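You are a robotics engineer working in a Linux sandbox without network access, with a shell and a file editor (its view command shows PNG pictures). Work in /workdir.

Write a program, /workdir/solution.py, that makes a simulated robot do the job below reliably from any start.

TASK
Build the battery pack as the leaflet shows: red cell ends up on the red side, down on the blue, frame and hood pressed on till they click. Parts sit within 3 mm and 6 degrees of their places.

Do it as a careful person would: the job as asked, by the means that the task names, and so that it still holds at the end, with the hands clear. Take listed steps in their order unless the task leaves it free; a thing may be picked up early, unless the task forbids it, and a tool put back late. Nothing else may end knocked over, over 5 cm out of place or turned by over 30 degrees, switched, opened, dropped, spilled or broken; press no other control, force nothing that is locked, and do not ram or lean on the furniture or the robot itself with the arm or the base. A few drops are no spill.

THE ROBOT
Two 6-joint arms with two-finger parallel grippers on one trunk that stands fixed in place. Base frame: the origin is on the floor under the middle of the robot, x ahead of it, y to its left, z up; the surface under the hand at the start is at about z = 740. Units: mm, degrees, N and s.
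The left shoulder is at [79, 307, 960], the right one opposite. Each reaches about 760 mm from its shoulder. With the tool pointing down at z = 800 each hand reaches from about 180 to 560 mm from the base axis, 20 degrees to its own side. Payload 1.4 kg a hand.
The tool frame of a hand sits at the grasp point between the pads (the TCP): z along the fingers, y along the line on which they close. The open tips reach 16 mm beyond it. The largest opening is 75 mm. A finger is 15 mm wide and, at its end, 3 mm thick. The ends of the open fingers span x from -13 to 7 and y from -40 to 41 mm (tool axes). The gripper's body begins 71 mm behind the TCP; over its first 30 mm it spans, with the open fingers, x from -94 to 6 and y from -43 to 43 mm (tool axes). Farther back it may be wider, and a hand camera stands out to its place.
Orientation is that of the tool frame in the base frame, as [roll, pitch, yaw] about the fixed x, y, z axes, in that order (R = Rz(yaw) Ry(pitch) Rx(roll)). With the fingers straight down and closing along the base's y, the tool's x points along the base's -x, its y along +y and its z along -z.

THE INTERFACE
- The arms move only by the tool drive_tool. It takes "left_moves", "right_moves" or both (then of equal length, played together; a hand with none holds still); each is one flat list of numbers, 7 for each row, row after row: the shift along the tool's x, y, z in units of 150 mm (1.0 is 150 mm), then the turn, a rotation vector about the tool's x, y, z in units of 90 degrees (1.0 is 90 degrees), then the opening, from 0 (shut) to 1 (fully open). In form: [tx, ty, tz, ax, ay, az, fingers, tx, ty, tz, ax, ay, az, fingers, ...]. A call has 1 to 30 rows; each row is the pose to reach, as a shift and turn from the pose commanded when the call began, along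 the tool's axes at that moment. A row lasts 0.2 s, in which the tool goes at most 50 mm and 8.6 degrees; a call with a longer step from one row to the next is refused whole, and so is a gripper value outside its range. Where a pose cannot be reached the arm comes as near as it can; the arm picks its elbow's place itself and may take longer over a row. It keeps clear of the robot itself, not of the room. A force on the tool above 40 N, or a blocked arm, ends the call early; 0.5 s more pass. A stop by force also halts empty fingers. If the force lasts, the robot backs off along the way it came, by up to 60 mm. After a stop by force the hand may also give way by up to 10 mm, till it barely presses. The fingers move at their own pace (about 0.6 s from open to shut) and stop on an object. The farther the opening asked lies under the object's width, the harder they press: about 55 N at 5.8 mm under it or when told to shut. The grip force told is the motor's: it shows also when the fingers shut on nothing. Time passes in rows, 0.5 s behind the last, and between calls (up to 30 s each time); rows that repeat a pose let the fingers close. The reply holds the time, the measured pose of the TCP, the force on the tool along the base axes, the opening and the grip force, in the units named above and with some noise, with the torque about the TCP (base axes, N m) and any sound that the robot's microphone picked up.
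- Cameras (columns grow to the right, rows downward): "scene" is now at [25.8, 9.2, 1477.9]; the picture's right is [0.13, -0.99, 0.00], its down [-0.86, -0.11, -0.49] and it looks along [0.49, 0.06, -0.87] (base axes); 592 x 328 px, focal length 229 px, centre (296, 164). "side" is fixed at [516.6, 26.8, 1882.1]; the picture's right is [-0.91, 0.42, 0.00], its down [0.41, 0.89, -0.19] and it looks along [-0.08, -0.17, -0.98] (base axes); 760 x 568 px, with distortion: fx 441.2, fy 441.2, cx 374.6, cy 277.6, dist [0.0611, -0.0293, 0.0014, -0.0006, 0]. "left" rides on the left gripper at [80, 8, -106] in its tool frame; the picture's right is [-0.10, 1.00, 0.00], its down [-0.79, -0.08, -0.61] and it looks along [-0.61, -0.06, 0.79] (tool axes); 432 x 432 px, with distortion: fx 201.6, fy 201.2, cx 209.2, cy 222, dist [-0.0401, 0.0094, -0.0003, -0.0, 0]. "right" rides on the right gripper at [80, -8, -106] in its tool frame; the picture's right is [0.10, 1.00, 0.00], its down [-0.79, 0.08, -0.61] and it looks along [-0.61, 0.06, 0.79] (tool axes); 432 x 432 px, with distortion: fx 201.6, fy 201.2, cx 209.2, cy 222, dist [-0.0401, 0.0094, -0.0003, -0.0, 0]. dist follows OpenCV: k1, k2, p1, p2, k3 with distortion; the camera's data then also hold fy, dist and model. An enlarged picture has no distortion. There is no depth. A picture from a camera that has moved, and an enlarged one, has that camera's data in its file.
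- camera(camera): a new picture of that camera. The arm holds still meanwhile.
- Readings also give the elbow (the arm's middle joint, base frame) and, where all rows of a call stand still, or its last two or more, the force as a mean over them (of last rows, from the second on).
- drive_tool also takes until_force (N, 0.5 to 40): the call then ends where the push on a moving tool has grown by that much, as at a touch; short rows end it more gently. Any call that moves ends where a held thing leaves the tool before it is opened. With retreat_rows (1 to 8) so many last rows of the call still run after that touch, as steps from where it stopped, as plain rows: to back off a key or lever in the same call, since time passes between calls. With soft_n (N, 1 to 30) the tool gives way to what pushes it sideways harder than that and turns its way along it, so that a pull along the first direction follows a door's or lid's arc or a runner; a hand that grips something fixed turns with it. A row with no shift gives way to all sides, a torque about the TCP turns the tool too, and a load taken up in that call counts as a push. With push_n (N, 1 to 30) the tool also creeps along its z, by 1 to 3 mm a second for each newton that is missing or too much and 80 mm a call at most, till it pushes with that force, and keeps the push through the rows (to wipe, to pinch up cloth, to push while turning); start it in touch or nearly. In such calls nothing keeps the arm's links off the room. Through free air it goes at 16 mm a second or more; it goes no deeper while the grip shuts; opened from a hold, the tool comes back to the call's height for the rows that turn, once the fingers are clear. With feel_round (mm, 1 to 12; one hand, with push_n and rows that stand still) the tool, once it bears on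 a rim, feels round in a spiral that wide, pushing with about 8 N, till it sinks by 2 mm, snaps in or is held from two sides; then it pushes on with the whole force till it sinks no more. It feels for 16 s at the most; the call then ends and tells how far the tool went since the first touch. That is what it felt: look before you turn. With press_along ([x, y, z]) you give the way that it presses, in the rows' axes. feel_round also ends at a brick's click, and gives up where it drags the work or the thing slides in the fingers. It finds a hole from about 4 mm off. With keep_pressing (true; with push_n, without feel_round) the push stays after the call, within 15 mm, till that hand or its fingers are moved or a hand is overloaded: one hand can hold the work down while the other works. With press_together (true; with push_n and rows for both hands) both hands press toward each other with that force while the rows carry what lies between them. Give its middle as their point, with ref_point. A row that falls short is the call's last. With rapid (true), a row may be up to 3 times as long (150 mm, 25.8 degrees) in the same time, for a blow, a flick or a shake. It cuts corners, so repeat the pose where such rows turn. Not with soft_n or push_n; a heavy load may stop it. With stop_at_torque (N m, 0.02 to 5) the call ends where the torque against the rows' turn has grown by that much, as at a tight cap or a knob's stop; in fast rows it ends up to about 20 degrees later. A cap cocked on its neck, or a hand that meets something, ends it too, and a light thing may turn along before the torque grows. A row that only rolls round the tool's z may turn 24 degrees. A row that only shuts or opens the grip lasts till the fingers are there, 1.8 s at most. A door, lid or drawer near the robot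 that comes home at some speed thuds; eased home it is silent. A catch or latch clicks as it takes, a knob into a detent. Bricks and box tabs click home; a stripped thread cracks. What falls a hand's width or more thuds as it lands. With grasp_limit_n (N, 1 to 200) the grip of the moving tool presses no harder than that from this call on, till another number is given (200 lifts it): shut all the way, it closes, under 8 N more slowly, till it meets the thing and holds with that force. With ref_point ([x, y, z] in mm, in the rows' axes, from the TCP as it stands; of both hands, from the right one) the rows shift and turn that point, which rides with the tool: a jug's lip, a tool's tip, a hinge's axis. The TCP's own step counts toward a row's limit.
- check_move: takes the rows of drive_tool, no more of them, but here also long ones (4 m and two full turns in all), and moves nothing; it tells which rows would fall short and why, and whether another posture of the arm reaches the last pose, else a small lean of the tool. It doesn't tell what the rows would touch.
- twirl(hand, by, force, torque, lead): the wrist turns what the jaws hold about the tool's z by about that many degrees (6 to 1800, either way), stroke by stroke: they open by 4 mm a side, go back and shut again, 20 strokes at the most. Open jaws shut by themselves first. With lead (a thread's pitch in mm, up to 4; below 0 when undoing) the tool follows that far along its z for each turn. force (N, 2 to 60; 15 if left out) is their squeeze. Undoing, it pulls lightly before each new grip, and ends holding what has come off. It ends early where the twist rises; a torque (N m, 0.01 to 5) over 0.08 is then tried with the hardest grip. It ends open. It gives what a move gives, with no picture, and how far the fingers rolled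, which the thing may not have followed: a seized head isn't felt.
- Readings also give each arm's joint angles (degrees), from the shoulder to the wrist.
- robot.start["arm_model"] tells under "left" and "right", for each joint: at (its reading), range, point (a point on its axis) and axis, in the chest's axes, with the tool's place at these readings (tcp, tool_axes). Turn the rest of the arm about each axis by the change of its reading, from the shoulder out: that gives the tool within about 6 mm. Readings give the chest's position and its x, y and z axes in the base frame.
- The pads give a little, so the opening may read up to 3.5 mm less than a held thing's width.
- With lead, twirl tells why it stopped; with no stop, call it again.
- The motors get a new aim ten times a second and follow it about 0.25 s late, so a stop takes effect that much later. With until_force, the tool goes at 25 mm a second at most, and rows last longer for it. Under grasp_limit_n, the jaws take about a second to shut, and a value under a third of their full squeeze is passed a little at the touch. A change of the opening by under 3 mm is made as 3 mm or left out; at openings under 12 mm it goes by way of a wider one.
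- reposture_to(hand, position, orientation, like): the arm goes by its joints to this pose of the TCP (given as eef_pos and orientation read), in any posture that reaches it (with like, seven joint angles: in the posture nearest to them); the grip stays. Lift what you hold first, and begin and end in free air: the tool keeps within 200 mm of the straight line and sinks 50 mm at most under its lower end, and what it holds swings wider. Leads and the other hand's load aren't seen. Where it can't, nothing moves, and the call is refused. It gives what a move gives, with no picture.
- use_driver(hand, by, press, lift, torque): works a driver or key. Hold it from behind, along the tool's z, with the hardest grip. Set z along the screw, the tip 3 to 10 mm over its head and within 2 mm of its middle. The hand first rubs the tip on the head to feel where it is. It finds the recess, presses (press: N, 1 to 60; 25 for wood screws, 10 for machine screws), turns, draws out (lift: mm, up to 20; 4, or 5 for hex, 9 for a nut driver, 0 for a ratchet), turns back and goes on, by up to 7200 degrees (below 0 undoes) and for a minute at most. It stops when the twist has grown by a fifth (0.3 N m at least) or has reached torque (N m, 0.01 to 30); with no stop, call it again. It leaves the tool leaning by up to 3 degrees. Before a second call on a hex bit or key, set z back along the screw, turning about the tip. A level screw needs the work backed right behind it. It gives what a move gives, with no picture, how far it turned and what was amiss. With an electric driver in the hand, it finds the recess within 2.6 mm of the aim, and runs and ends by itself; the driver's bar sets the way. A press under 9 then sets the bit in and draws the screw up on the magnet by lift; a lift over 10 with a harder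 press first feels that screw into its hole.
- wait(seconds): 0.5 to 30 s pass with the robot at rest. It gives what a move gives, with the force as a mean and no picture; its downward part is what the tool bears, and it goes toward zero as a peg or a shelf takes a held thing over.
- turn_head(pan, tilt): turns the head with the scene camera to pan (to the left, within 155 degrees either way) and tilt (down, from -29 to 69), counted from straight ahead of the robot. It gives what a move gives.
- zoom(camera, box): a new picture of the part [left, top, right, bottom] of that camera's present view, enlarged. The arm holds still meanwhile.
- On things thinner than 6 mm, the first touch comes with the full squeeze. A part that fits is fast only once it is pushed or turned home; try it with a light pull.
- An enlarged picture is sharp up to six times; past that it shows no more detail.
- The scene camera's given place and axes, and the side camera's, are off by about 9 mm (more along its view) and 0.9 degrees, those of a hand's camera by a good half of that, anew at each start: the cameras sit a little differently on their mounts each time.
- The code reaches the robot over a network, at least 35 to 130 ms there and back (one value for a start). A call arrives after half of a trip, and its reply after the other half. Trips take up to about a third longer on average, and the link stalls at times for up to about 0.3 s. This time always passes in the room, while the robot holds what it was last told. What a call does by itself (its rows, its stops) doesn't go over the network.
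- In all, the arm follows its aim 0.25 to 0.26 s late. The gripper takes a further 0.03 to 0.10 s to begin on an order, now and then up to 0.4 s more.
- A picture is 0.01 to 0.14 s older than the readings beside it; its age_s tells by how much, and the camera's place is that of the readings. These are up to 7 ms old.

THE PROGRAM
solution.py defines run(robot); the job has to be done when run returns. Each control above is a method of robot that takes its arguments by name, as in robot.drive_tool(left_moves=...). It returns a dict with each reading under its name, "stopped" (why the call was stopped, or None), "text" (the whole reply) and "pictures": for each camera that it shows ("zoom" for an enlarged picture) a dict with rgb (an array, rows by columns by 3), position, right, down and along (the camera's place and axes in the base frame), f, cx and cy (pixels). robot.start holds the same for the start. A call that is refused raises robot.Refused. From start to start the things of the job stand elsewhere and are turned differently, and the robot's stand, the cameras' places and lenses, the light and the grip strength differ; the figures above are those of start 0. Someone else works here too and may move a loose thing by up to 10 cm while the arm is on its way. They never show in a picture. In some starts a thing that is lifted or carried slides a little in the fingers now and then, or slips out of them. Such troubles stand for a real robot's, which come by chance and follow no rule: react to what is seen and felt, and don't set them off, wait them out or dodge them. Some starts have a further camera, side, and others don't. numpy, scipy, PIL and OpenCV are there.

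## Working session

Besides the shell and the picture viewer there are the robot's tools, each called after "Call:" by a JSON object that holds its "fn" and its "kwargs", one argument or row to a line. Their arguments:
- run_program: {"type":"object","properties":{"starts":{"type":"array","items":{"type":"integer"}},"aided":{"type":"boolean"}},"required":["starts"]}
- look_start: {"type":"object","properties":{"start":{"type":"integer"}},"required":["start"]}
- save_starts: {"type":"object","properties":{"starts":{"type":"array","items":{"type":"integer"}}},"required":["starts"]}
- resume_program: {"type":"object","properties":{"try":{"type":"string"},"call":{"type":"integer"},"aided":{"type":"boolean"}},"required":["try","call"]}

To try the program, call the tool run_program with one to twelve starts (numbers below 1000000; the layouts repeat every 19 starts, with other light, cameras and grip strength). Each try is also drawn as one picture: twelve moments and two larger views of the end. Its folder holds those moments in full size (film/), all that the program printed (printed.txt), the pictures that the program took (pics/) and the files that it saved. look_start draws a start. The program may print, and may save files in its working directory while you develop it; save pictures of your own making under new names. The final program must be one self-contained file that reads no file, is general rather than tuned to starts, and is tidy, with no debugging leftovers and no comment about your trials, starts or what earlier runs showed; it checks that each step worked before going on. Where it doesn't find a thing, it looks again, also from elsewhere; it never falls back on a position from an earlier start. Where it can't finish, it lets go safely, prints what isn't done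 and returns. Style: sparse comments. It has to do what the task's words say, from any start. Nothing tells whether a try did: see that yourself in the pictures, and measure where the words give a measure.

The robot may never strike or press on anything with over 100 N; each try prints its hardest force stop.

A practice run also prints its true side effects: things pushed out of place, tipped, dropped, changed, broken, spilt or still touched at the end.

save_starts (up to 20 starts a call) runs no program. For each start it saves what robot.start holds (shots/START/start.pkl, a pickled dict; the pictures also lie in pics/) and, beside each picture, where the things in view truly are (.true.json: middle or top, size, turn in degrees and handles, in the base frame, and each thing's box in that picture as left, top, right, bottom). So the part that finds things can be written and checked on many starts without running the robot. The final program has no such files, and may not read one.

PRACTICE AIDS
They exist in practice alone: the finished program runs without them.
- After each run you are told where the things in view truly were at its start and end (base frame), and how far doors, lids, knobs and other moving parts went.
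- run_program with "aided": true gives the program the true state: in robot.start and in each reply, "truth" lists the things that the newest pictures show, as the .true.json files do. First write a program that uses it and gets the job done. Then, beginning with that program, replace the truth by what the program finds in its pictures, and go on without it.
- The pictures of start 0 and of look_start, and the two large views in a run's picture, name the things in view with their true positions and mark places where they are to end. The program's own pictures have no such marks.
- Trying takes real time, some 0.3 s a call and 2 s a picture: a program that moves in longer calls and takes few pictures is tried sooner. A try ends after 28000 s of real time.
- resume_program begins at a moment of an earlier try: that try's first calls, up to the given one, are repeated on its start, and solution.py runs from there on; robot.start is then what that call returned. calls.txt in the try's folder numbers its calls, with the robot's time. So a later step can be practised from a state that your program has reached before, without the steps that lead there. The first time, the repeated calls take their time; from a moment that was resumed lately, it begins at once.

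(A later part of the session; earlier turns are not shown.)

```bash
cd /workdir; cat plan.py
```

```text
from survey import *  #dev

PAD = np.array([(7, 0, 3.3), (5.7, 0, 16.4), (-5.4, 0, 16.4), (-17.2, 0, 3.3)])
# Heights of a part's underside over the bench: clear of the pack, meeting its guides, let go.
HEIGHTS = dict(plus=(92, 43.7, 31), minus=(92, 43.7, 31), frame=(98, 84, 79), red=(104, 91, 84), blue=(104, 91, 84),
               board=(122, 112, 96), hood=(122, 84, 40))
LIFT = 45.
TOW_PAD = (-2, 0, 10)
# Where a fingertip may bear on a flat part to draw it nearer, and how far it draws.
RAKED = dict(frame=[(x, y, 12) for x, y in POCKETS], board=grid((-13, 13), (-24, 24), 3),
             **{kind: grid(0, (-40, -32, -20, -5, 10, 38), 8) for kind in BARS})
STROKE = 50.


def pinch(x, y, lowest, azimuth, tilt, level=6):
    """Tool pose whose pads reach down to lowest and, level mm above that, are centred on x, y."""
    corners = PAD @ tool(0, tilt).T
    z = corners[:, 2] - corners[:, 2].min() - level
    cuts = [corners[i - 1, 0] + (corners[i, 0] - corners[i - 1, 0]) * z[i - 1] / (z[i - 1] - z[i])
            for i in range(4) if z[i - 1] * z[i] <= 0]
    return pose(rz(azimuth), (x, y, lowest)) @ pose(tool(0, tilt), (-np.mean(cuts), 0, -corners[:, 2].min()))


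class Hand:
    """Spheres that fill the gripper, its camera and the wrist."""

    def __init__(self, camera=pose(ry(-37.7) @ rz(90), (80, 0, -106))):
        rows = [(*p, 5.5, 0, 1) for p in apply(camera, grid((-6, 6), (-6, 6), (-18, 6)))]
        rows += [(*apply(camera, (0, 0, -6)), 12, 0, 1), (45, camera[1, 3], -106, 12, 0, 1)]
        for z in (14.6, 10, 5, -2, -10, -20, -32, -45, -58):
            back, thick = finger_section(z)
            r = thick / 2
            for x in np.linspace(back + r, 6 - r, 2 + int((6 - back) / (thick + 6))):
                rows += [(x, k * r, z, r + max(0, -z) * .06, k, 8 if z > -5 else 2) for k in (-1, 1)]
        rows += [(x, y, z, 21, 0, 1) for x, y, z in grid((-78, -44, -10), (-28, 0, 28), (-76, -96))]
        rows += [(-44, 0, -130, 40, 0, 1), (-44, 0, -166, 45, 0, 1)]
        rows = np.array(rows, float)
        self.centres, self.radii, self.sides, self.gains = rows[:, :3], rows[:, 3], rows[:, 4], rows[:, 5]

    def spheres(self, Ts, widths):
        local = self.centres + np.multiply.outer(np.multiply.outer(widths, self.sides) / 2, (0, 1, 0))
        return local @ Ts[:, :3, :3].transpose(0, 2, 1) + Ts[:, None, :3, 3]


def hood_walls():
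    s = Shape()
    for k in (-1, 1):
        s.box(-32.5, 32.5, 51.5 * k, 54 * k, 0, 83, '')
    s.box(-32.5, 32.5, -54, 54, 80.5, 83, '')
    return s


def robot_stand():
    s = Shape()
    s.box(-200, 195, -450, 450, 850, 905, '')
    s.rod(0, 0, 124, 0, 1600)
    for y in (-300, 300):
        s.rod(60, y, 70, 880, 1005)
    return Thing('wall', pose(), s)


def tows():
    """Grips of a nearly level hand on a lying hood, one finger over the other: on its upper wall or on its handle."""
    rows = []
    for roll, a, _ in grid((-90, 90), range(-90, 91, 10), 0):
        spots = [((-30, y, 63.7), a, 80, 2.5, 26, 3) for y in (-25, 0, 25) if abs(a) < 75]
        spots += [((55.5, 14 * np.sign(a), 32.5), a + 180, 72, 10.6, 30, 6 + (80 - abs(a)) / 10)]
        for spot, azimuth, tilt, width, gap, cost in spots:
            R = tool(azimuth, tilt, roll)
            rows.append((inv(HOOD_LYING) @ pose(R, spot - R @ TOW_PAD), width, gap, cost, False))
    return rows


def tow_entry(T, gap):
    """The shift that takes the fingers of a tow grip clear of the hood, as seen from above."""
    hand = Hand()
    fingers = hand.spheres(T[None], [gap])[0]
    for out in range(0, 60, 2):
        entry = -20 * T[:3, 2] + (0, 0, out if T[2, 3] > 42 else -out)
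        if (SHAPES['hood'].distance((fingers + entry) * (0, 1, 1)) - hand.radii)[hand.sides != 0].min() > 7:
            break
    return entry


def drooped(T):
    """A tow grip once the hood hangs in it, its walls flat on the pads."""
    axis = np.cross(T[:3, 1], (np.sign(T[0, 1]), 0, 0))
    pad = apply(T, TOW_PAD)
    return shift(*pad) @ twist(np.r_[0, 0, 0, axis / DEG]) @ shift(*-pad) @ T


class Grips:
    """The ways to hold one kind of part. Those not marked final only serve to move it about the bench."""

    def __init__(self, kind):
        rows, tilts = [], range(-28, 60, 4)
        if kind in CELLS:
            rows = [(pinch(0, 0, 54, 0, t), 21, 38, abs(t - 40) / 12, True) for t in range(-40, 72, 4)]
            lying = inv(CELL_LYING)
            rows += [(lying @ pinch(x, 0, 3.5, a, t, 7), 21, 38, 4, False) for x in (0, 22) for a in (0, 180) for t in tilts[::2]]
            rows += [(lying @ pinch(0, 0, 4, 90, 20, 6.5), 70, 75, 9, False)]
        elif kind in BARS:
            width = 12 if kind == 'red' else 9
            rows = [(pinch(0, STUD, 11, a, t), width, 28, 0, True) for a in range(0, 360, 10) for t in tilts]
            rows += [(pinch(0, STUD, 13, a, t), width, 28, 4, False) for a in (0, 180) for t in (*range(-60, -28, 4), 60, 64, 68)]
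            rows += [(inv(rest) @ pinch(0, y, 8, a, t), 8, 26, 4, False) for rest in BAR_FALLEN.values() for y in (-30, -5)
                     for a in (90, 270) for t in tilts[::2]]
            rows += [(pinch(0, y, 2, a, t, 3.5), 20, 38, 4 + 8 * (abs(y) > 45), False) for y in (-47, -43, -5, 43, 47) for a in (90, 270)
                     for t in [*range(-28, 44, 4), *range(44, 61, 2)]]
        elif kind == 'board':
            rows = [(pinch(0, 0, 6, a, t), 13.6, 25, 0, a == 0) for a in (0, 180) for t in range(-28, 60, 2)]
            rows += [(pinch(0, 0, 6, a, t), 21.8, 36, 0, False) for a in (90, 270) for t in tilts]
        elif kind == 'frame':
            rows = [(pinch(x, 44, 13.5, a, t, 3.5), 4, 14, 0, True) for x in (-13, 13) for a in range(0, 360, 15) for t in tilts]
            rows += [(pinch(0, y, 2, 90, t), 57, 74, abs(y) / 20, False) for y in (-38, 0) for t in tilts]
        elif kind == 'hood':
            rows = [(pinch(0, 0, z, 0, t, 5), 44, 60, z - 85.5, t > 0) for t in range(-62, 104, 3) for z in (85.5, 89)]
            rows += [(pinch(0, 0, 86, 90, t, 5), 10.6, 28, 6, False) for t in range(-60, 104, 8)]
        towing = tows() if kind == 'hood' else []
        self.T, self.width, self.gap, self.cost, self.final = (np.array(column) for column in zip(*rows, *towing))
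        self.tow = np.arange(len(self.T)) >= len(rows)
        self.entry = np.array([(0, 0, 7 * (kind == 'hood'))] * len(rows) + [tow_entry(row[0], row[2]) for row in towing], float)
        hand = Hand()
        P = hand.spheres(self.T, self.gap)
        room = np.where(hand.gains < 8, SHAPES[kind].distance(P), 99)
        room = np.where(np.outer(self.tow, hand.sides != 0), hood_walls().distance(P) - 2, room - 8 * self.tow[:, None])
        self.cost = np.where((room - hand.radii).min(1) > 0, self.cost, np.inf)


GRIPS = {kind: Grips(kind) for kind in NAMES}


class Hop:
    """One carry: the arm takes a part at source by grip number index and sets it down at target."""

    def __init__(self, arm, kind, index, source, target, final, cost):
        self.arm, self.source, self.target, self.final, self.cost = arm, source, target, final, cost
        grips = GRIPS[kind]
        self.grip, self.width, self.gap = grips.T[index], grips.width[index], grips.gap[index]
        self.entry, self.tow = grips.entry[index], grips.tow[index]


class Planner:
    """Knows what stands where, and finds grips and ways that keep clear of it."""

    def __init__(self):
        self.arms, self.walls, self.hands, self.loose, self.placed = [], [], [], [], []
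        self.base, self.bench, self.stand, self.daring = None, None, robot_stand(), 0

    def obstacles(self, skip=None):
        return ([(t, 0) for t in [self.base] + self.placed if t is not skip] + [(t, 6) for t in self.walls + self.hands] +
                [(t, 3 if t.rough is None else 6) for t in self.loose if t is not skip])

    def room(self, P, radii, gains, skip=None):
        """Least gap between each set of spheres and the bench with all that is on it."""
        least = ((P[..., 2] - TABLE - radii) * gains).min(-1)
        close, gaps = P[..., 0] < 300, np.full(P.shape[:-1], 200.)
        gaps[close] = self.stand.shape.distance(P[close])
        least = np.minimum(least, (gaps - radii - 6).min(-1))
        for thing, margin in self.obstacles(skip):
            near = norm(P - thing.centre) < norm(np.ptp(thing.shape.bounds(), axis=0)) / 2 + radii + 52
            gaps = np.full(near.shape, 200.)
            gaps[near] = thing.shape.distance(apply(inv(thing.T), P[near]))
            least = np.minimum(least, ((gaps - radii - margin) * (1 if margin else gains)).min(-1))
        return least

    def clearance(self, arm, Ts, widths, skip=None, gains=True):
        P = np.concatenate([arm.hand.spheres(Ts, widths), links(arm.foot, ik(arm.foot, Ts)[0])], 1)
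        gains = np.r_[arm.hand.gains, np.ones(len(LINK_RADII))] if gains else 1
        return self.room(P, np.r_[arm.hand.radii, LINK_RADII], gains, skip)

    @staticmethod
    def crowding(room):
        return np.where(room > 0, 20 / (np.clip(room, 0, 20) + 2), np.inf)

    def strain(self, arm, Ts, lift):
        """What it costs the arm to stand at each pose and to rise from it; infinite where it can't."""
        cost = 0
        for up in (0, lift):
            q, room = arm.reach(shift(0, 0, up) @ Ts)
            cost = np.maximum(cost, np.where(room > 6 - self.daring, 40 / np.maximum(room - 3, 1), np.inf) +
                              (q[..., 4] / 45) ** 2 + (q[..., 5] / 110) ** 4)
        for T in arm.shunned:
            cost = cost + 6 * (norm(Ts[..., :3, 3] - T[:3, 3]) < 70) * ((Ts[..., :3, :3] * T[:3, :3]).sum((-1, -2)) > 2.9)
        return cost

    def costs(self, arm, kind, poses, lift, skip=None, subset=True, check=True, gap=None):
        """Cost of each grip at each pose."""
        grips = GRIPS[kind]
        index = np.flatnonzero(subset & np.isfinite(grips.cost))
        Ts, tow = poses[:, None] @ grips.T[index], grips.tow[index]
        inward = (Ts[..., :2, 2] * (Ts[..., :2, 3] - arm.foot[:2])).sum(-1) < 250
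        slant = np.where(tow, 1 + poses[:, None, 2, 0] + inward, np.abs(Ts[..., 2, 1]))
        level, cost = slant < .2, np.full(slant.shape, np.inf)
        stops = [Ts]
        if kind == 'hood':
            stops.append(Ts.copy())
            stops[1][..., :3, 3] += grips.entry[index] @ poses[:, :3, :3].transpose(0, 2, 1)
        cost[level] = np.max([self.strain(arm, stop[level], lift) for stop in stops], 0) + 10 * slant[level]
        ok = np.isfinite(cost)
        if check and ok.any():
            widths = np.broadcast_to((grips.gap if gap is None else grips.width + gap)[index], ok.shape)[ok]
            room = np.min([self.clearance(arm, shift(0, 0, up) @ stop[ok], widths, skip) for up in (0, lift) for stop in stops], 0)
            cost[ok] += self.crowding(room)
        out = np.full((len(poses), len(grips.T)), np.inf)
        out[:, index] = cost
        return out

    def takes(self, thing, T):
        """For each arm and grip: the cost of taking the thing at T, and the equivalent pose that gives it."""
        poses = T @ symmetries(thing.kind)
        cost = np.array([self.costs(arm, thing.kind, poses, LIFT, thing) for arm in self.arms]) + GRIPS[thing.kind].cost
        return cost.min(1), poses[cost.argmin(1)]

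    def seatings(self, thing, seat):
        """For each arm and grip: the cost of seating the thing, and its pose when it is let go."""
        hover, _, release = HEIGHTS[thing.kind]
        poses, extra = self.base.T @ shift(0, 0, release - seat[2, 3]) @ seat @ symmetries(thing.kind), 0
        if thing.kind == 'board':
            poses, extra = np.array([poses[0] @ pose(ry(-a)) for a in (0, 4, 8)]), np.array([[0], [3], [8]])
        cost = np.array([self.costs(arm, thing.kind, poses, hover - release, thing, GRIPS[thing.kind].final, gap=8)
                         for arm in self.arms]) + extra
        return cost.min(1), poses[cost.argmin(1)]

    def on_bench(self, points):
        return all(cv2.pointPolygonTest(self.bench, (float(x), float(y)), False) > 0 for x, y, _ in points)

    def free_spots(self, thing, radius):
        spots = grid(range(250, 600, 25), range(-500, 501, 25), TABLE + 11)
        around = spots[:, None] + circle(0, 0, radius + 40, [0], 8)
        on_bench = np.array([self.on_bench(ring) for ring in around])
        room = np.min([other.shape.distance(apply(inv(other.T), spots)) for other, _ in self.obstacles(thing)], 0)
        spots, room = spots[on_bench & (room > radius + 22)], room[on_bench & (room > radius + 22)]
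        chosen = []
        for spot in spots[np.argsort(-room)]:
            if all(norm(spot - other) > 45 for other in chosen):
                chosen.append(spot)
        return np.array(chosen).reshape(-1, 3)[:, :2]

    def rests(self, thing):
        """Poses in which the thing could be set down on free parts of the bench."""
        kind, radius = thing.kind, norm(np.ptp(thing.shape.bounds(), axis=0)[:2]) / 2
        if kind in CELLS:
            upright = spread_out(self.free_spots(thing, 20), [0], UPRIGHT)
            lying = spread_out(self.free_spots(thing, 38)[:30], range(0, 360, 30), CELL_LYING)
            return np.r_[upright, lying] if lean(thing.T) > 30 else upright
        spots = self.free_spots(thing, radius + 15 * (kind == 'hood'))
        upright = spread_out(spots, range(0, 360 // len(symmetries(kind)), 15), UPRIGHT)
        if kind in BARS and lean(thing.T) > 60:
            return np.r_[upright, spread_out(spots, range(0, 360, 15), BAR_FALLEN[np.sign(thing.T[2, 0])])]
        return np.r_[upright, spread_out(spots, range(0, 360, 15), HOOD_LYING)] if kind == 'hood' else upright

    def at_rests(self, thing, rests, known, check=False):
        """For each rest: the least total cost over the known arms and grips, with that arm, grip and pose."""
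        turns = symmetries(thing.kind)
        poses = (rests[:, None] @ turns).reshape(-1, 4, 4)
        if len(poses) > 800:
            halves = (self.at_rests(thing, half, known, check) for half in np.array_split(rests, 2))
            return [np.concatenate(column) for column in zip(*halves)]
        total = []
        for arm, cost in zip(self.arms, known):
            subset = np.zeros(len(cost), bool)
            usable = np.flatnonzero(np.isfinite(cost))
            subset[usable[np.argsort(cost[usable])[:120]][::1 + min(len(usable), 120) // 41]] = True
            total.append(self.costs(arm, thing.kind, poses, LIFT, thing, subset, check).astype(np.float32)
                         .reshape(len(rests), len(turns), -1) + cost.astype(np.float32))
        total = np.stack(total, 1)
        arm, turn, index = np.unravel_index(total.reshape(len(rests), -1).argmin(1), total.shape[1:])
        return total.min((1, 2, 3)), arm, index, rests @ turns[turn]

    def plan(self, thing, seat, depth=2):
        """The first carry of the cheapest way to bring the thing to its seat, or None."""
        return self.plan_from(thing, thing.T, self.seatings(thing, seat), None, depth)

    def plan_from(self, thing, T, seatings, rests, depth):
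        (take, sources), (put, targets), best = self.takes(thing, T), seatings, None
        if np.isinf(take).all() or np.isinf(put).all():
            return None
        a, i = np.unravel_index((take + put).argmin(), take.shape)
        if np.isfinite(take[a, i] + put[a, i]):
            best = Hop(self.arms[a], thing.kind, i, sources[a, i], targets[a, i], True, take[a, i] + put[a, i])
        if depth == 0 or best and best.cost < take.min() + put.min() + 14:
            return best
        rests = self.rests(thing) if rests is None else rests
        if not len(rests):
            return best
        first = self.at_rests(thing, rests, take)[0] + norm(rests[:, :2, 3] - T[:2, 3]) / 300
        total = first + self.at_rests(thing, rests, put)[0]
        for chosen in np.split(np.argsort(total)[:150], (10, 40)):
            chosen = chosen[np.isfinite(total[chosen])]
            if len(chosen):
                down, arms, indices, poses = self.at_rests(thing, rests[chosen], take, True)
                cost = down + self.at_rests(thing, rests[chosen], put, True)[0] + 10
                k = cost.argmin()
                if cost[k] < (best.cost if best else np.inf):
                    return Hop(self.arms[arms[k]], thing.kind, indices[k], sources[arms[k], indices[k]], poses[k], False, cost[k])
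        if best or depth == 1:
            return best
        reachable = np.flatnonzero(np.isfinite(first))
        for k in reachable[np.argsort(first[reachable])][::max(1, len(reachable) // 40)][:12]:
            down, (a,), (i,), (target,) = self.at_rests(thing, rests[[k]], take, True)
            onward = np.isfinite(down[0]) and self.plan_from(thing, target, seatings, rests, 1)
            if onward:
                return Hop(self.arms[a], thing.kind, i, sources[a, i], target, False, down[0] + onward.cost + 10)
        return None

    def way_down(self, arm):
        """A pose on the bench at which the arm can put down what it holds; failing that, where it took it."""
        thing = arm.held
        poses = (self.rests(thing)[:, None] @ symmetries(thing.kind)).reshape(-1, 4, 4)
        for arm.hold in () if arm.hop.tow else (arm.hold, arm.hop.grip):
            Ts = poses @ arm.hold
            cost = self.strain(arm, Ts, LIFT) + 5 * np.abs(Ts[:, 2, 1]) + norm(poses[:, :2, 3] - (430, 130 * arm.side)) / 60
            cost += 30 * (poses[:, 2, 2] < .5) * (thing.kind in CELLS)
            for k in np.argsort(cost)[:min(300, np.isfinite(cost).sum())]:
                if self.clearance(arm, Ts[[k]], np.array([arm.width + 14]), thing)[0] > 3:
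                    return poses[k]
        return arm.hop.source

    def fingertips(self, thing, spot, azimuths, width):
        """The arm and pose that best set both fingertips down about a spot, with the cost of it."""
        tilts = np.tile(np.arange(0, 72, 2), len(azimuths))
        Ts = np.array([pinch(*spot, a, t, .1) for a, t in zip(np.repeat(azimuths, 36), tilts)])
        best = (np.inf, None, None)
        for arm in self.arms:
            cost = self.strain(arm, Ts, 25) + tilts / 8
            ok = np.isfinite(cost)
            if ok.any():
                room = self.clearance(arm, shift(0, 0, 2) @ Ts[ok], np.full(ok.sum(), width), thing)
                cost[ok] += self.crowding(room)
            best = min(best, (cost.min() + norm(arm.tcp[:3, 3] - spot) / 100, arm, Ts[cost.argmin()]), key=lambda c: c[0])
        return best

    def raking(self, thing):
        """Rolled, the hand reaches farther: the arm, pose and stroke with which a fingertip draws a part nearer, or None."""
        arm = self.arms[int(thing.centre[1] < 0)]
        azimuth, spots = arm.azimuth(thing.centre), apply(thing.T, RAKED[thing.kind])
        way = rz(azimuth) @ (-STROKE, 0, 0)
        choices = grid(range(len(spots)), (-60, -45, 45, 60), range(54, 67, 4))
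        Ts = np.array([pose(R, spots[int(i)] - R @ (5.3, -2.9 * np.sign(roll), 16))
                       for i, roll, tilt in choices for R in [tool(azimuth, tilt, roll)]])
        shut = np.zeros(len(Ts))
        room = np.min([self.clearance(arm, shift(*way * k) @ Ts, shut, thing) for k in (0, .5, 1)], 0)
        own = thing.shape.distance(apply(inv(thing.T) @ shift(0, 0, 3), arm.hand.spheres(Ts, shut))) - arm.hand.radii
        cost = 2 * self.strain(arm, Ts, 25) + self.strain(arm, shift(*way) @ Ts, 0) + self.crowding(room)
        cost += Ts[:, :3, 3] @ way / STROKE / 10 + choices[:, 2] / 8
        cost[own.min(1) < 0] = np.inf
        return (arm, Ts[cost.argmin()], way) if np.isfinite(cost.min()) else None

    def overlook(self, arm, point, swing=0, tilt=15, roll=0):
        """A pose from which the arm's camera looks down at a point from the robot's side, or None."""
        choices = grid((40, 30, 22, 52, 70, 90, 110), range(230, 480, 20), (0, -20, 20))
        Ts = np.array([pose(R, point - rz(azimuth) @ ry(rise) @ (distance, 0, 0) - R @ arm.mount[:3, 3])
                       for rise, distance, more in choices for azimuth in [arm.azimuth(point) + swing + more]
                       for R in [tool(azimuth, tilt - max(rise - 45, 0), roll)]])
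        cost = self.strain(arm, Ts, 0) + np.abs(choices - (40, 230, 0)) @ (.4, .02, .2)
        return self.roomy(arm, Ts, cost, 35)

    def roomy(self, arm, Ts, cost, room):
        """The cheapest of these poses that leaves so much room around the open hand, or None."""
        ok = np.isfinite(cost)
        if ok.any():
            cost[ok] += np.where(self.clearance(arm, Ts[ok], np.full(ok.sum(), 75.), gains=False) > room, 0, np.inf)
        return Ts[cost.argmin()] if np.isfinite(cost.min()) else None

    def vantage(self, arm, point):
        """A pose from which this arm's camera watches a point of the pack from its own side."""
        choices = grid(range(25, 90, 10), range(270, 480, 30), range(0, 50, 8))
        Ts = np.array([pose(R, point - rz(-arm.side * azimuth) @ ry(62 - tilt * .7) @ (distance, 0, 0) - R @ arm.mount[:3, 3])
                       for azimuth, distance, tilt in choices for R in [tool(-arm.side * azimuth, tilt)]])
        cost = self.strain(arm, Ts, 0) + choices[:, 1] / 25 + np.abs(choices[:, 0] - 70) / 12 + np.abs(choices[:, 2] - 34) / 6
        return self.roomy(arm, Ts, cost, 45)

    def path(self, arm, goal):
        """Postures that lead the arm and its load through free air to the goal."""
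        start, width = arm.tcp, max(arm.width, arm.opening)
        load = np.zeros((0, 3))
        if arm.held:
            lo, hi = arm.held.shape.bounds()
            load = grid(*(np.linspace(a, b, 2 + int((b - a) / 22)) for a, b in zip(lo, hi)))
            load = apply(inv(arm.hold), load[arm.held.shape.distance(load) < 5])

        def raised(T, up, back):
            inward = arm.foot[:2] - T[:2, 3]
            return shift(*inward * back / norm(inward), up) @ T

        def sweep(*corners):
            qs = np.array([ik(arm.foot, T)[0] for T in corners])
            legs = [np.linspace(a, b, 2 + int(np.abs(b - a).max() / 1.5)) for a, b in zip(qs, qs[1:])]
            return np.vstack([leg[1:] for leg in legs])
        steps = ((0, 0), (25, 0), (55, 5), (55, 45), (100, 40), (150, 90), (200, 160))
        ways = [(raised(start, *a), raised(goal, *b)) for _, a, b in
                sorted((sum(a) + sum(b), a, b) for a in steps for b in steps)]
        home = fk(arm.foot, np.array([0, -5, 85, 55, 0, 0.]))
        ways += [(a, home, b) for a, b in ways[::4]]
        best = (-np.inf, None)
        for way in ways:
            if min(arm.reach(T)[1] for T in way) < min(3, arm.reach(start)[1]):
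                continue
            qs = sweep(start, *way, goal)
            Ts = np.array([start] + [fk(arm.foot, q) for q in qs])
            room = self.clearance(arm, Ts, np.full(len(Ts), width), arm.held, False)
            if len(load):
                room = np.minimum(room, self.room(load @ Ts[:, :3, :3].transpose(0, 2, 1) + Ts[:, None, :3, 3], 0, 1, arm.held))
            need = np.minimum(room[0] + .3 * norm(Ts[:, :3, 3] - start[:3, 3]), room[-1] + .3 * norm(Ts[:, :3, 3] - goal[:3, 3]))
            spare = (room - np.minimum(need - 1, 20)).min()
            if spare >= 0:
                return qs
            best = max(best, (spare, qs), key=lambda c: c[0])
        return best[1]
```

```bash
cd /workdir; V="XXXX" ./lg 038_start76 "TAKE frame" | cut -c1-220 | head -120
```

```text
TAKE frame left final q [-21.31 27.58 131.74 -3.85 37.76 53.18] cost 3.87 [399.2]
 mv r dq [-113.55 -57.15 8.84 55.48 1.29 0.69] err [-0.4 -0.73 0.85 -0.04 0.1 0.15] lag [0.13 -0.05 -0.35 0.54 0.15 0.04]
 LAG -1 -85.62 -11.17 81.03 77.46 -1.30 -2.96 -1.00 -1.00 1.00 1.00 1.00 1.00 0.13 -0.05 -0.35 0.54 0.15 0.04 -113.55 -57.15 8.84 55.48 1.29 0.69 1 0
 mv l dq [-106.73 29.63 49.3 -68.13 37.53 53.16] err [-0.16 0.41 -0. -0.54 -0.25 -0.18] lag [0.02 0.36 0.42 -0.23 0.55 0.4 ]
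 LAG 1 -21.10 19.56 129.20 7.93 39.58 53.72 -1.00 1.00 1.00 -1.00 1.00 1.00 0.02 0.36 0.42 -0.23 0.55 0.40 -106.73 29.63 49.30 -68.13 37.53 53.16 1 0
 see 135 l frame q 0.76 moved [-4.49 7.31 -3.75 -0.1 -0.38 -0.81]
 chi 1.04
 offset [-0.31 -0.05 0.09 -1.79 -1.77 -0.83 -7.16 -1.73 2.05] at [319. 56.06 739.97] left [0.01 0.1 -0.11 -0.14 0.06 0. ]
 mv l dq [-1.49 4.36 1.28 -5.66 -0.38 -0.62] err [0.16 -0.13 0.26 -0.17 0.01 -0.08] lag [-0.26 0.77 0.15 -0.44 -0.23 -0.12]
 LAG 1 -22.43 23.78 130.75 2.11 39.21 53.01 -1.00 1.00 1.00 -1.00 -1.00 -1.00 -0.26 0.77 0.15 -0.44 -0.23 -0.12 -1.49 4.36 1.28 -5.66 -0.38 -0.62 1 0
 see 136 l frame q 0.75 moved [-0.06 0.55 0.12 -0.08 0.07 -0.02]
 chi 0.03
 offset [-0.31 -0.02 0.08 -1.77 -1.78 -0.85 -7.2 -1.7 2.09] at [318.31 55.86 739.97] left [0.01 -0.01 0.02 -0.04 0.03 0. ]
 servo [-0.23 -1.43 0.2 ] 0.26
 mv l dq [-0.24 4.34 0.64 -5.04 -0.04 0.02] err [-0.01 -0.07 0.15 -0.24 -0.08 -0.27] lag [-0.14 0.75 0.18 -0.32 -0.1 0.12]
 LAG 1 -22.68 28.05 131.53 -3.17 39.09 52.77 -1.00 1.00 1.00 -1.00 -0.00 -0.00 -0.14 0.75 0.18 -0.32 -0.10 0.12 -0.24 4.34 0.64 -5.04 -0.04 0.02 1 0
 see 137 l frame q 0.76 moved [-0.43 0.11 -0.31 -0.1 0. -0.04]
 chi 0.11
 offset [-0.31 -0.08 0.16 -1.8 -1.75 -0.87 -7.09 -1.74 2.16] at [318.15 55.48 739.97] left [-0.04 0.01 -0.08 -0.08 0.02 -0. ]
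 servo [0.12 -0.53 -0.26] 0.26
 gripped 2.70 4
 mv l dq [0. -8.5 -2.01 10.51 0. 0. ] err [0.09 -0.1 0.45 -0.07 0.04 0.16] lag [-0.22 -0.53 -0.76 0.47 -0.26 0.07]
 LAG 1 -22.60 19.54 130.02 7.16 39.14 52.87 -0.00 -1.00 -1.00 1.00 -0.00 0.00 -0.22 -0.53 -0.76 0.47 -0.26 0.07 0.00 -8.50 -2.01 10.51 0.00 0.00 0 1
 see 138 l frame q 0.76 moved [0.61 -0.09 0.01 0.15 -0.03 1.12]
 chi 0.35
 offset [-0.31 -0.08 0.16 -1.8 -1.75 -0.87 -7.09 -1.74 2.16] at [316.18 56.39 783.71] left [0.02 0.01 0.08 0.01 -0.15 0.02]
INSERT frame q [-32.16 48.09 74.46 14.51 -11.47 -11.96] [431.3]
 mv l dq [-9.27 27.58 -57.15 11.63 -48.87 -63.96] err [-0.07 0.19 -0.45 0.1 0.07 0.32] lag [0.14 0.52 0.74 -0.59 0.3 -0.04]
 LAG 1 -31.93 47.31 72.42 18.89 -9.65 -10.77 1.00 1.00 1.00 -1.00 1.00 1.00 0.14 0.52 0.74 -0.59 0.30 -0.04 -9.27 27.58 -57.15 11.63 -48.87 -63.96 1 1
 mv r dq [98.35 47.45 -12.4 -27.41 -30.57 -44.67] err [-0.11 0.18 -0.71 -0.39 0.04 -0.24] lag [0.28 0.67 0.29 -0.39 -0.35 -0.08]
 LAG -1 12.61 36.46 67.91 49.66 -31.84 -47.88 1.00 1.00 -1.00 -1.00 -1.00 -1.00 0.28 0.67 0.29 -0.39 -0.35 -0.08 98.35 47.45 -12.40 -27.41 -30.57 -44.67 1 0
WATCH [-90.68 -202.18 238.15 1. ] [12.61 36.46 67.91 49.66 -31.84 -47.88]
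 see 139 r base q 0.73 moved [-0.85 2.14 -0.43 -0.02 -0.65 0.09]
 chi 4.06
 offset [0.16 0.91 -0.62 -2.48 1.54 3.72 -12.45 -2.85 4.58] at [581.63 -39.29 739.97] left [0.1 0.15 -0.13 0.03 -0.28 -0.1 ]
 see 140 l base q 0.72 moved [-0.14 -0.85 3.39 -0.22 0.02 0.08]
 chi 0.92
 offset [-0.47 0.38 0.28 -2.16 -1.76 -0.61 -7.21 0.07 3.38] at [581.47 -39.3 739.97] left [-0.14 0.08 0.06 0.01 0.1 0.02]
 see 141 l frame q 0.71 moved [7.35 -10.23 -11.49 -1.18 16.44 -5.7 ]
 SLIP 135.62
 chi 9.74
 offset [-0.47 0.38 0.28 -2.16 -1.76 -0.61 -7.21 0.07 3.38] at [590.75 -50.4 826.04] left [-1.02 -0.11 -2.59 -0.01 6.95 -0.22]
 see 142 r base q 0.72 moved [0.18 0.05 -0. 0.08 -0.3 -0.12]
 chi 1.26
 offset [0.27 1.05 -0.74 -2.46 1.6 3.87 -12.76 -3.66 5.21] at [581.14 -39.35 739.97] left [0.05 0.06 -0.04 0.05 -0.19 -0.08]
 see 143 r frame q 0.30 moved [2.01 -0.17 -3.36 1.4 -8.83 5. ]
 mv l dq [-3.52 -6.51 18.05 -18.28 -10.91 -1.95] err [-0.04 0.07 0.46 -0.18 0.18 0.15] lag [-0.1 -0.7 -0.03 -0.34 -0.4 -0.34]
 LAG 1 -35.49 40.87 90.92 0.42 -20.39 -12.57 -1.00 -1.00 1.00 -1.00 -1.00 -1.00 -0.10 -0.70 -0.03 -0.34 -0.40 -0.34 -3.52 -6.51 18.05 -18.28 -10.91 -1.95 1 1
 see 144 l base q 0.76 moved [-1.49 -0.67 -0.02 0.03 0.09 0.19]
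 chi 1.37
 offset [-0.42 0.42 0.17 -2.18 -1.68 -0.48 -7.13 1.01 3.2 ] at [580.99 -39.28 739.97] left [-0.28 0.15 0.12 0.03 0.04 0.15]
 see 145 l frame q 0.56 moved [-2.06 2.32 1.65 0.15 -1.2 -0.47]
 chi 10.58
 offset [-0.42 0.42 0.17 -2.18 -1.68 -0.48 -7.13 1.01 3.2 ] at [579.99 -37.36 824.78] left [-1.91 1. -0.15 0.14 1.13 0.33]
 see 146 r base q 0.73 moved [0.47 0.05 -0.03 0.06 -0.38 -0.09]
 chi 1.93
 offset [0.38 1.16 -0.83 -2.43 1.63 3.99 -12.9 -4.45 5.71] at [580.73 -39.31 739.97] left [0.12 0.14 -0.14 0.05 -0.27 -0.06]
 see 147 r frame q 0.25 moved [-3.51 -3.62 -0.57 -2.74 -1.23 1.06]
 servo [1.42 -2.55 1.68] 2.35
 mv l dq [-0.01 1.07 -4.12 5.31 0.08 -1.94] err [-0.13 0.4 -0.54 0.66 0.24 0.03] lag [0.03 0.25 0.23 -0.26 0.11 -0.26]
 LAG 1 -35.62 42.33 86.26 6.39 -20.07 -14.48 -0.00 1.00 -1.00 1.00 1.00 -1.00 0.03 0.25 0.23 -0.26 0.11 -0.26 -0.01 1.07 -4.12 5.31 0.08 -1.94 1 1
 see 148 l base q 0.74 moved [-0.61 0.26 -0.61 0.01 0.09 -0.07]
 chi 0.26
 offset [-0.47 0.4 0.12 -2.2 -1.69 -0.46 -7.05 1.42 3.17] at [580.75 -39.32 739.97] left [-0.09 0.04 0.04 -0.03 0. -0.03]
 see 149 l frame q 0.55 moved [-2.11 1.15 -0.02 0.09 1.03 0.53]
 chi 2.97
 offset [-0.47 0.4 0.12 -2.2 -1.69 -0.46 -7.05 1.42 3.17] at [579.41 -41.44 824.95] left [-1.55 0.72 -0.46 0.09 1.41 0.3 ]
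 see 150 r base q 0.73 moved [0.42 0.27 -0.15 0.22 -0.4 -0.02]
 chi 2.38
 offset [0.46 1.23 -0.9 -2.4 1.72 4.13 -13.04 -4.81 6.1 ] at [580.52 -39.36 739.97] left [0.15 0.27 -0.19 0.18 -0.3 -0.01]
 see 151 r frame q 0.22 moved [-1.9 -2.45 -1.88 -2.67 -1.23 0.5 ]
 servo [1.76 1.49 1.52] 0.19
 mv l dq [0. 0. -0.13 0. -0.57 -0.03] err [0.04 0.01 -0.02 0.09 0.01 -0.07] lag [-0. 0.24 -0.13 -0.22 -0.29 -0.13]
 LAG 1 -35.59 42.34 86.11 6.48 -20.62 -14.58 0.00 0.00 -1.00 0.00 -1.00 -0.00 -0.00 0.24 -0.13 -0.22 -0.29 -0.13 0.00 0.00 -0.13 0.00 -0.57 -0.03 1 1
 see 152 l base q 0.74 moved [0.47 0.5 0.35 -0.02 0.01 0.06]
 chi 0.50
 offset [-0.56 0.42 0.16 -2.23 -1.64 -0.44 -6.98 1.85 3.18] at [580.51 -39.36 739.97] left [-0.03 0.02 0.02 -0.02 0.05 -0.01]
 see 153 l frame q 0.54 moved [-1.83 0.86 -0.37 0.17 1.31 0.54]
 chi 2.01
 offset [-0.56 0.42 0.16 -2.23 -1.64 -0.44 -6.98 1.85 3.18] at [579.98 -39.82 825.64] left [-1.32 0.6 -0.38 0.09 1.14 0.36]
 see 154 r base q 0.73 moved [0.16 0.05 0.03 0.08 -0.24 -0.06]
 chi 0.87
 offset [0.49 1.27 -0.94 -2.39 1.75 4.2 -13.12 -5.03 6.32] at [580.38 -39.38 739.97] left [0.05 0.06 -0.03 0.07 -0.19 -0.05]
 see 155 r frame q 0.22 moved [-0.93 -1.66 -2.4 -2.79 -0.54 0.71]
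 servo [0.94 -0.17 0.82] 0.70
 mv l dq [0. 0.44 0. 0. 0. 0. ] err [0.03 0.01 0.01 0.1 -0.08 -0.07] lag [-0.03 0.52 0.06 -0.24 -0.2 -0.07]
 LAG 1 -35.56 42.79 86.12 6.58 -20.70 -14.65 0.00 1.00 0.00 0.00 -0.00 -0.00 -0.03 0.52 0.06 -0.24 -0.20 -0.07 0.00 0.44 0.00 0.00 0.00 0.00 0 1
 sunk -3.43
 see 156 l base q 0.73 moved [0.07 0.44 -0.59 0.02 -0. 0.01]
 chi 0.37
 offset [-0.61 0.37 0.14 -2.22 -1.61 -0.43 -6.93 2.03 3.17] at [580.4 -39.39 739.97] left [0.09 -0.03 -0.04 -0.02 -0.04 -0.02]
 see 157 l frame q 0.54 moved [-1.28 0.31 0.19 -0.6 0.35 -0.48]
 chi 3.08
 offset [-0.61 0.37 0.14 -2.22 -1.61 -0.43 -6.93 2.03 3.17] at [578.46 -38.99 821.4 ] left [-0.82 0.4 -0.12 -0.15 0.42 -0.19]
 see 158 r base q 0.74 moved [0.29 0.08 -0.04 0.12 -0.27 -0.03]
 chi 1.13
 offset [0.53 1.31 -0.97 -2.37 1.79 4.28 -13.2 -5.19 6.51] at [580.29 -39.41 739.97] left [0.09 0.14 -0.1 0.11 -0.22 -0.02]
 see 159 r frame q 0.19 moved [-3.13 -0.32 3.56 0.43 -1.1 1.29]
 inserted [-1.91 0.67 2.44 0.26 0.33 0.36] [-1.2 0.6 0.4]
 mv l dq [0. -2.68 -2.69 5.37 0. -0. ] err [0.08 0.22 0.67 -0.45 0.04 -0.27] lag [-0.08 -0.87 -0.81 0.65 -0.26 0.09]
 LAG 1 -35.51 40.36 84.04 11.00 -20.68 -14.86 0.00 -1.00 -1.00 1.00 -0.00 -0.00 -0.08 -0.87 -0.81 0.65 -0.26 0.09 0.00 -2.68 -2.69 5.37 0.00 -0.00 0 0
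 see 160 r base q 0.58 moved [0.41 0.01 0.07 0.07 -0.28 -0.05]
 chi 1.53
 offset [0.56 1.35 -1. -2.35 1.8 4.33 -13.26 -5.36 6.68] at [580.19 -39.43 739.97] left [0.11 0.09 -0.07 0.06 -0.22 -0.03]
 seated 161 frame 0.26 [-2.63 -1.6 -0.35 -0.44 -0.82 0.32]
TROUBLE the frame does not sit in its place [462.8] 
 mv l dq [0. -2.5 -4.1 6.61 0. -0. ] err [-0.02 0.19 0.22 -0.09 0.01 0.04] lag [-0.06 -0.85 -0.35 0.29 -0.27 0.05]
 LAG 1 -35.53 38.04 80.16 17.51 -20.67 -14.82 -0.00 -1.00 -1.00 1.00 -0.00 0.00 -0.06 -0.85 -0.35 0.29 -0.27 0.05 0.00 -2.50 -4.10 6.61 0.00 -0.00 0 0
 mv l dq [121.18 -48.41 -0.31 59.72 22.26 15.23] err [-0.61 -0.29 0.37 -0.2 -0.31 -0.29] lag [0.7 -0.36 -0.51 0.4 0.59 0.47]
 LAG 1 85.04 -10.65 80.22 77.04 1.28 0.12 1.00 -1.00 -1.00 1.00 1.00 1.00 0.70 -0.36 -0.51 0.40 0.59 0.47 121.18 -48.41 -0.31 59.72 22.26 15.23 1 0
 mv r dq [-98.18 -47.81 13.09 27.69 30.04 43.54] err [-0.03 -0.13 -0.12 0.28 0.03 0.07] lag [-0.13 -0.43 0.37 0.23 0.19 0.08]
 LAG -1 -85.59 -11.48 80.88 77.63 -1.77 -4.27 -1.00 -1.00 1.00 1.00 1.00 1.00 -0.13 -0.43 0.37 0.23 0.19 0.08 -98.18 -47.81 13.09 27.69 30.04 43.54 1 0
 distrust left [-0.04 -0.01 0.01 -0.01 0.02 0.02 0.07 0.38 -0. ] False
 distrust right [0.03 0.04 -0.03 0.02 0.02 0.06 -0.07 -0.17 0.17] False
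 truth 1 []
survey [('holder', [483, 197, 751], 0), ('hood', [554, -467, 772], 90), ('red', [465, -230, 753], 0), ('board', [426, -393, 749], 0), ('blue', [425, -148, 753], 0)]
 mv r dq [106.65 44.51 -9.4 -29.94 -12.17 -20.17] err [0.11 -0.37 0.56 -0.81 -0.01 -0.06] lag [0.09 1.16 -0.76 0.15 -0.31 -0.19]
 LAG -1 21.17 32.66 72.04 46.88 -13.95 -24.50 1.00 1.00 -1.00 -1.00 -1.00 -1.00 0.09 1.16 -0.76 0.15 -0.31 -0.19 106.65 44.51 -9.40 -29.94 -12.17 -20.17 1 0
WATCH [-145.23 -146.74 256.86 1. ] [21.17 32.66 72.04 46.88 -13.95 -24.5 ]
 see 162 r base q 0.73 moved [0.07 1.27 -1. 0.11 0.08 0.04]
```

```bash
cd /workdir; cat lg; cat mont.py; ls runs/038_start76/s | sed -n 138,165p | tr '\n' ' '; cd runs/038_start76/s; python3 ../../../mont.py /tmp/a.jpg 4 0.8 $(ls | grep -E '^0?(138|141|143|145|147|149|151|161)')
```

```text
#!/bin/bash
# lg RUN [from-pattern] : compact log
f=$(ls -d /workdir/runs/$1* | tail -1)/log.txt
if [ -n "$2" ]; then sed -n "/$2/,\$p" $f; else cat $f; fi | grep -v "${V:-offset\|  chi \|  mv \|LAG}" | sed 's/  */ /g;s/\[ /[/g' | cut -c1-170
import sys
from PIL import Image
def mont(files,out,cols=2,scale=1.0):
    ims=[Image.open(f).convert('RGB') for f in files]
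    ims=[i.resize((int(i.width*scale),int(i.height*scale)),Image.LANCZOS) for i in ims]
    w=max(i.width for i in ims);h=max(i.height for i in ims)
    rows=(len(ims)+cols-1)//cols
    M=Image.new('RGB',(w*cols,h*rows))
    for k,i in enumerate(ims): M.paste(i,((k%cols)*w,(k//cols)*h))
    M.save(out)
if __name__=='__main__':
    mont(sys.argv[4:],sys.argv[1],int(sys.argv[2]),float(sys.argv[3]))
138_frame.jpg 139_base.jpg 140_base.jpg 141_frame.jpg 142_base.jpg 143_frame.jpg 144_base.jpg 145_frame.jpg 146_base.jpg 147_frame.jpg 148_base.jpg 149_frame.jpg 150_base.jpg 151_frame.jpg 152_base.jpg 153_frame.jpg 154_base.jpg 155_frame.jpg 156_base.jpg 157_frame.jpg 158_base.jpg 159_frame.jpg 160_base.jpg 161_seated.jpg 162_base.jpg 163_base.jpg 164_seated.jpg 165_base.jpg 
```

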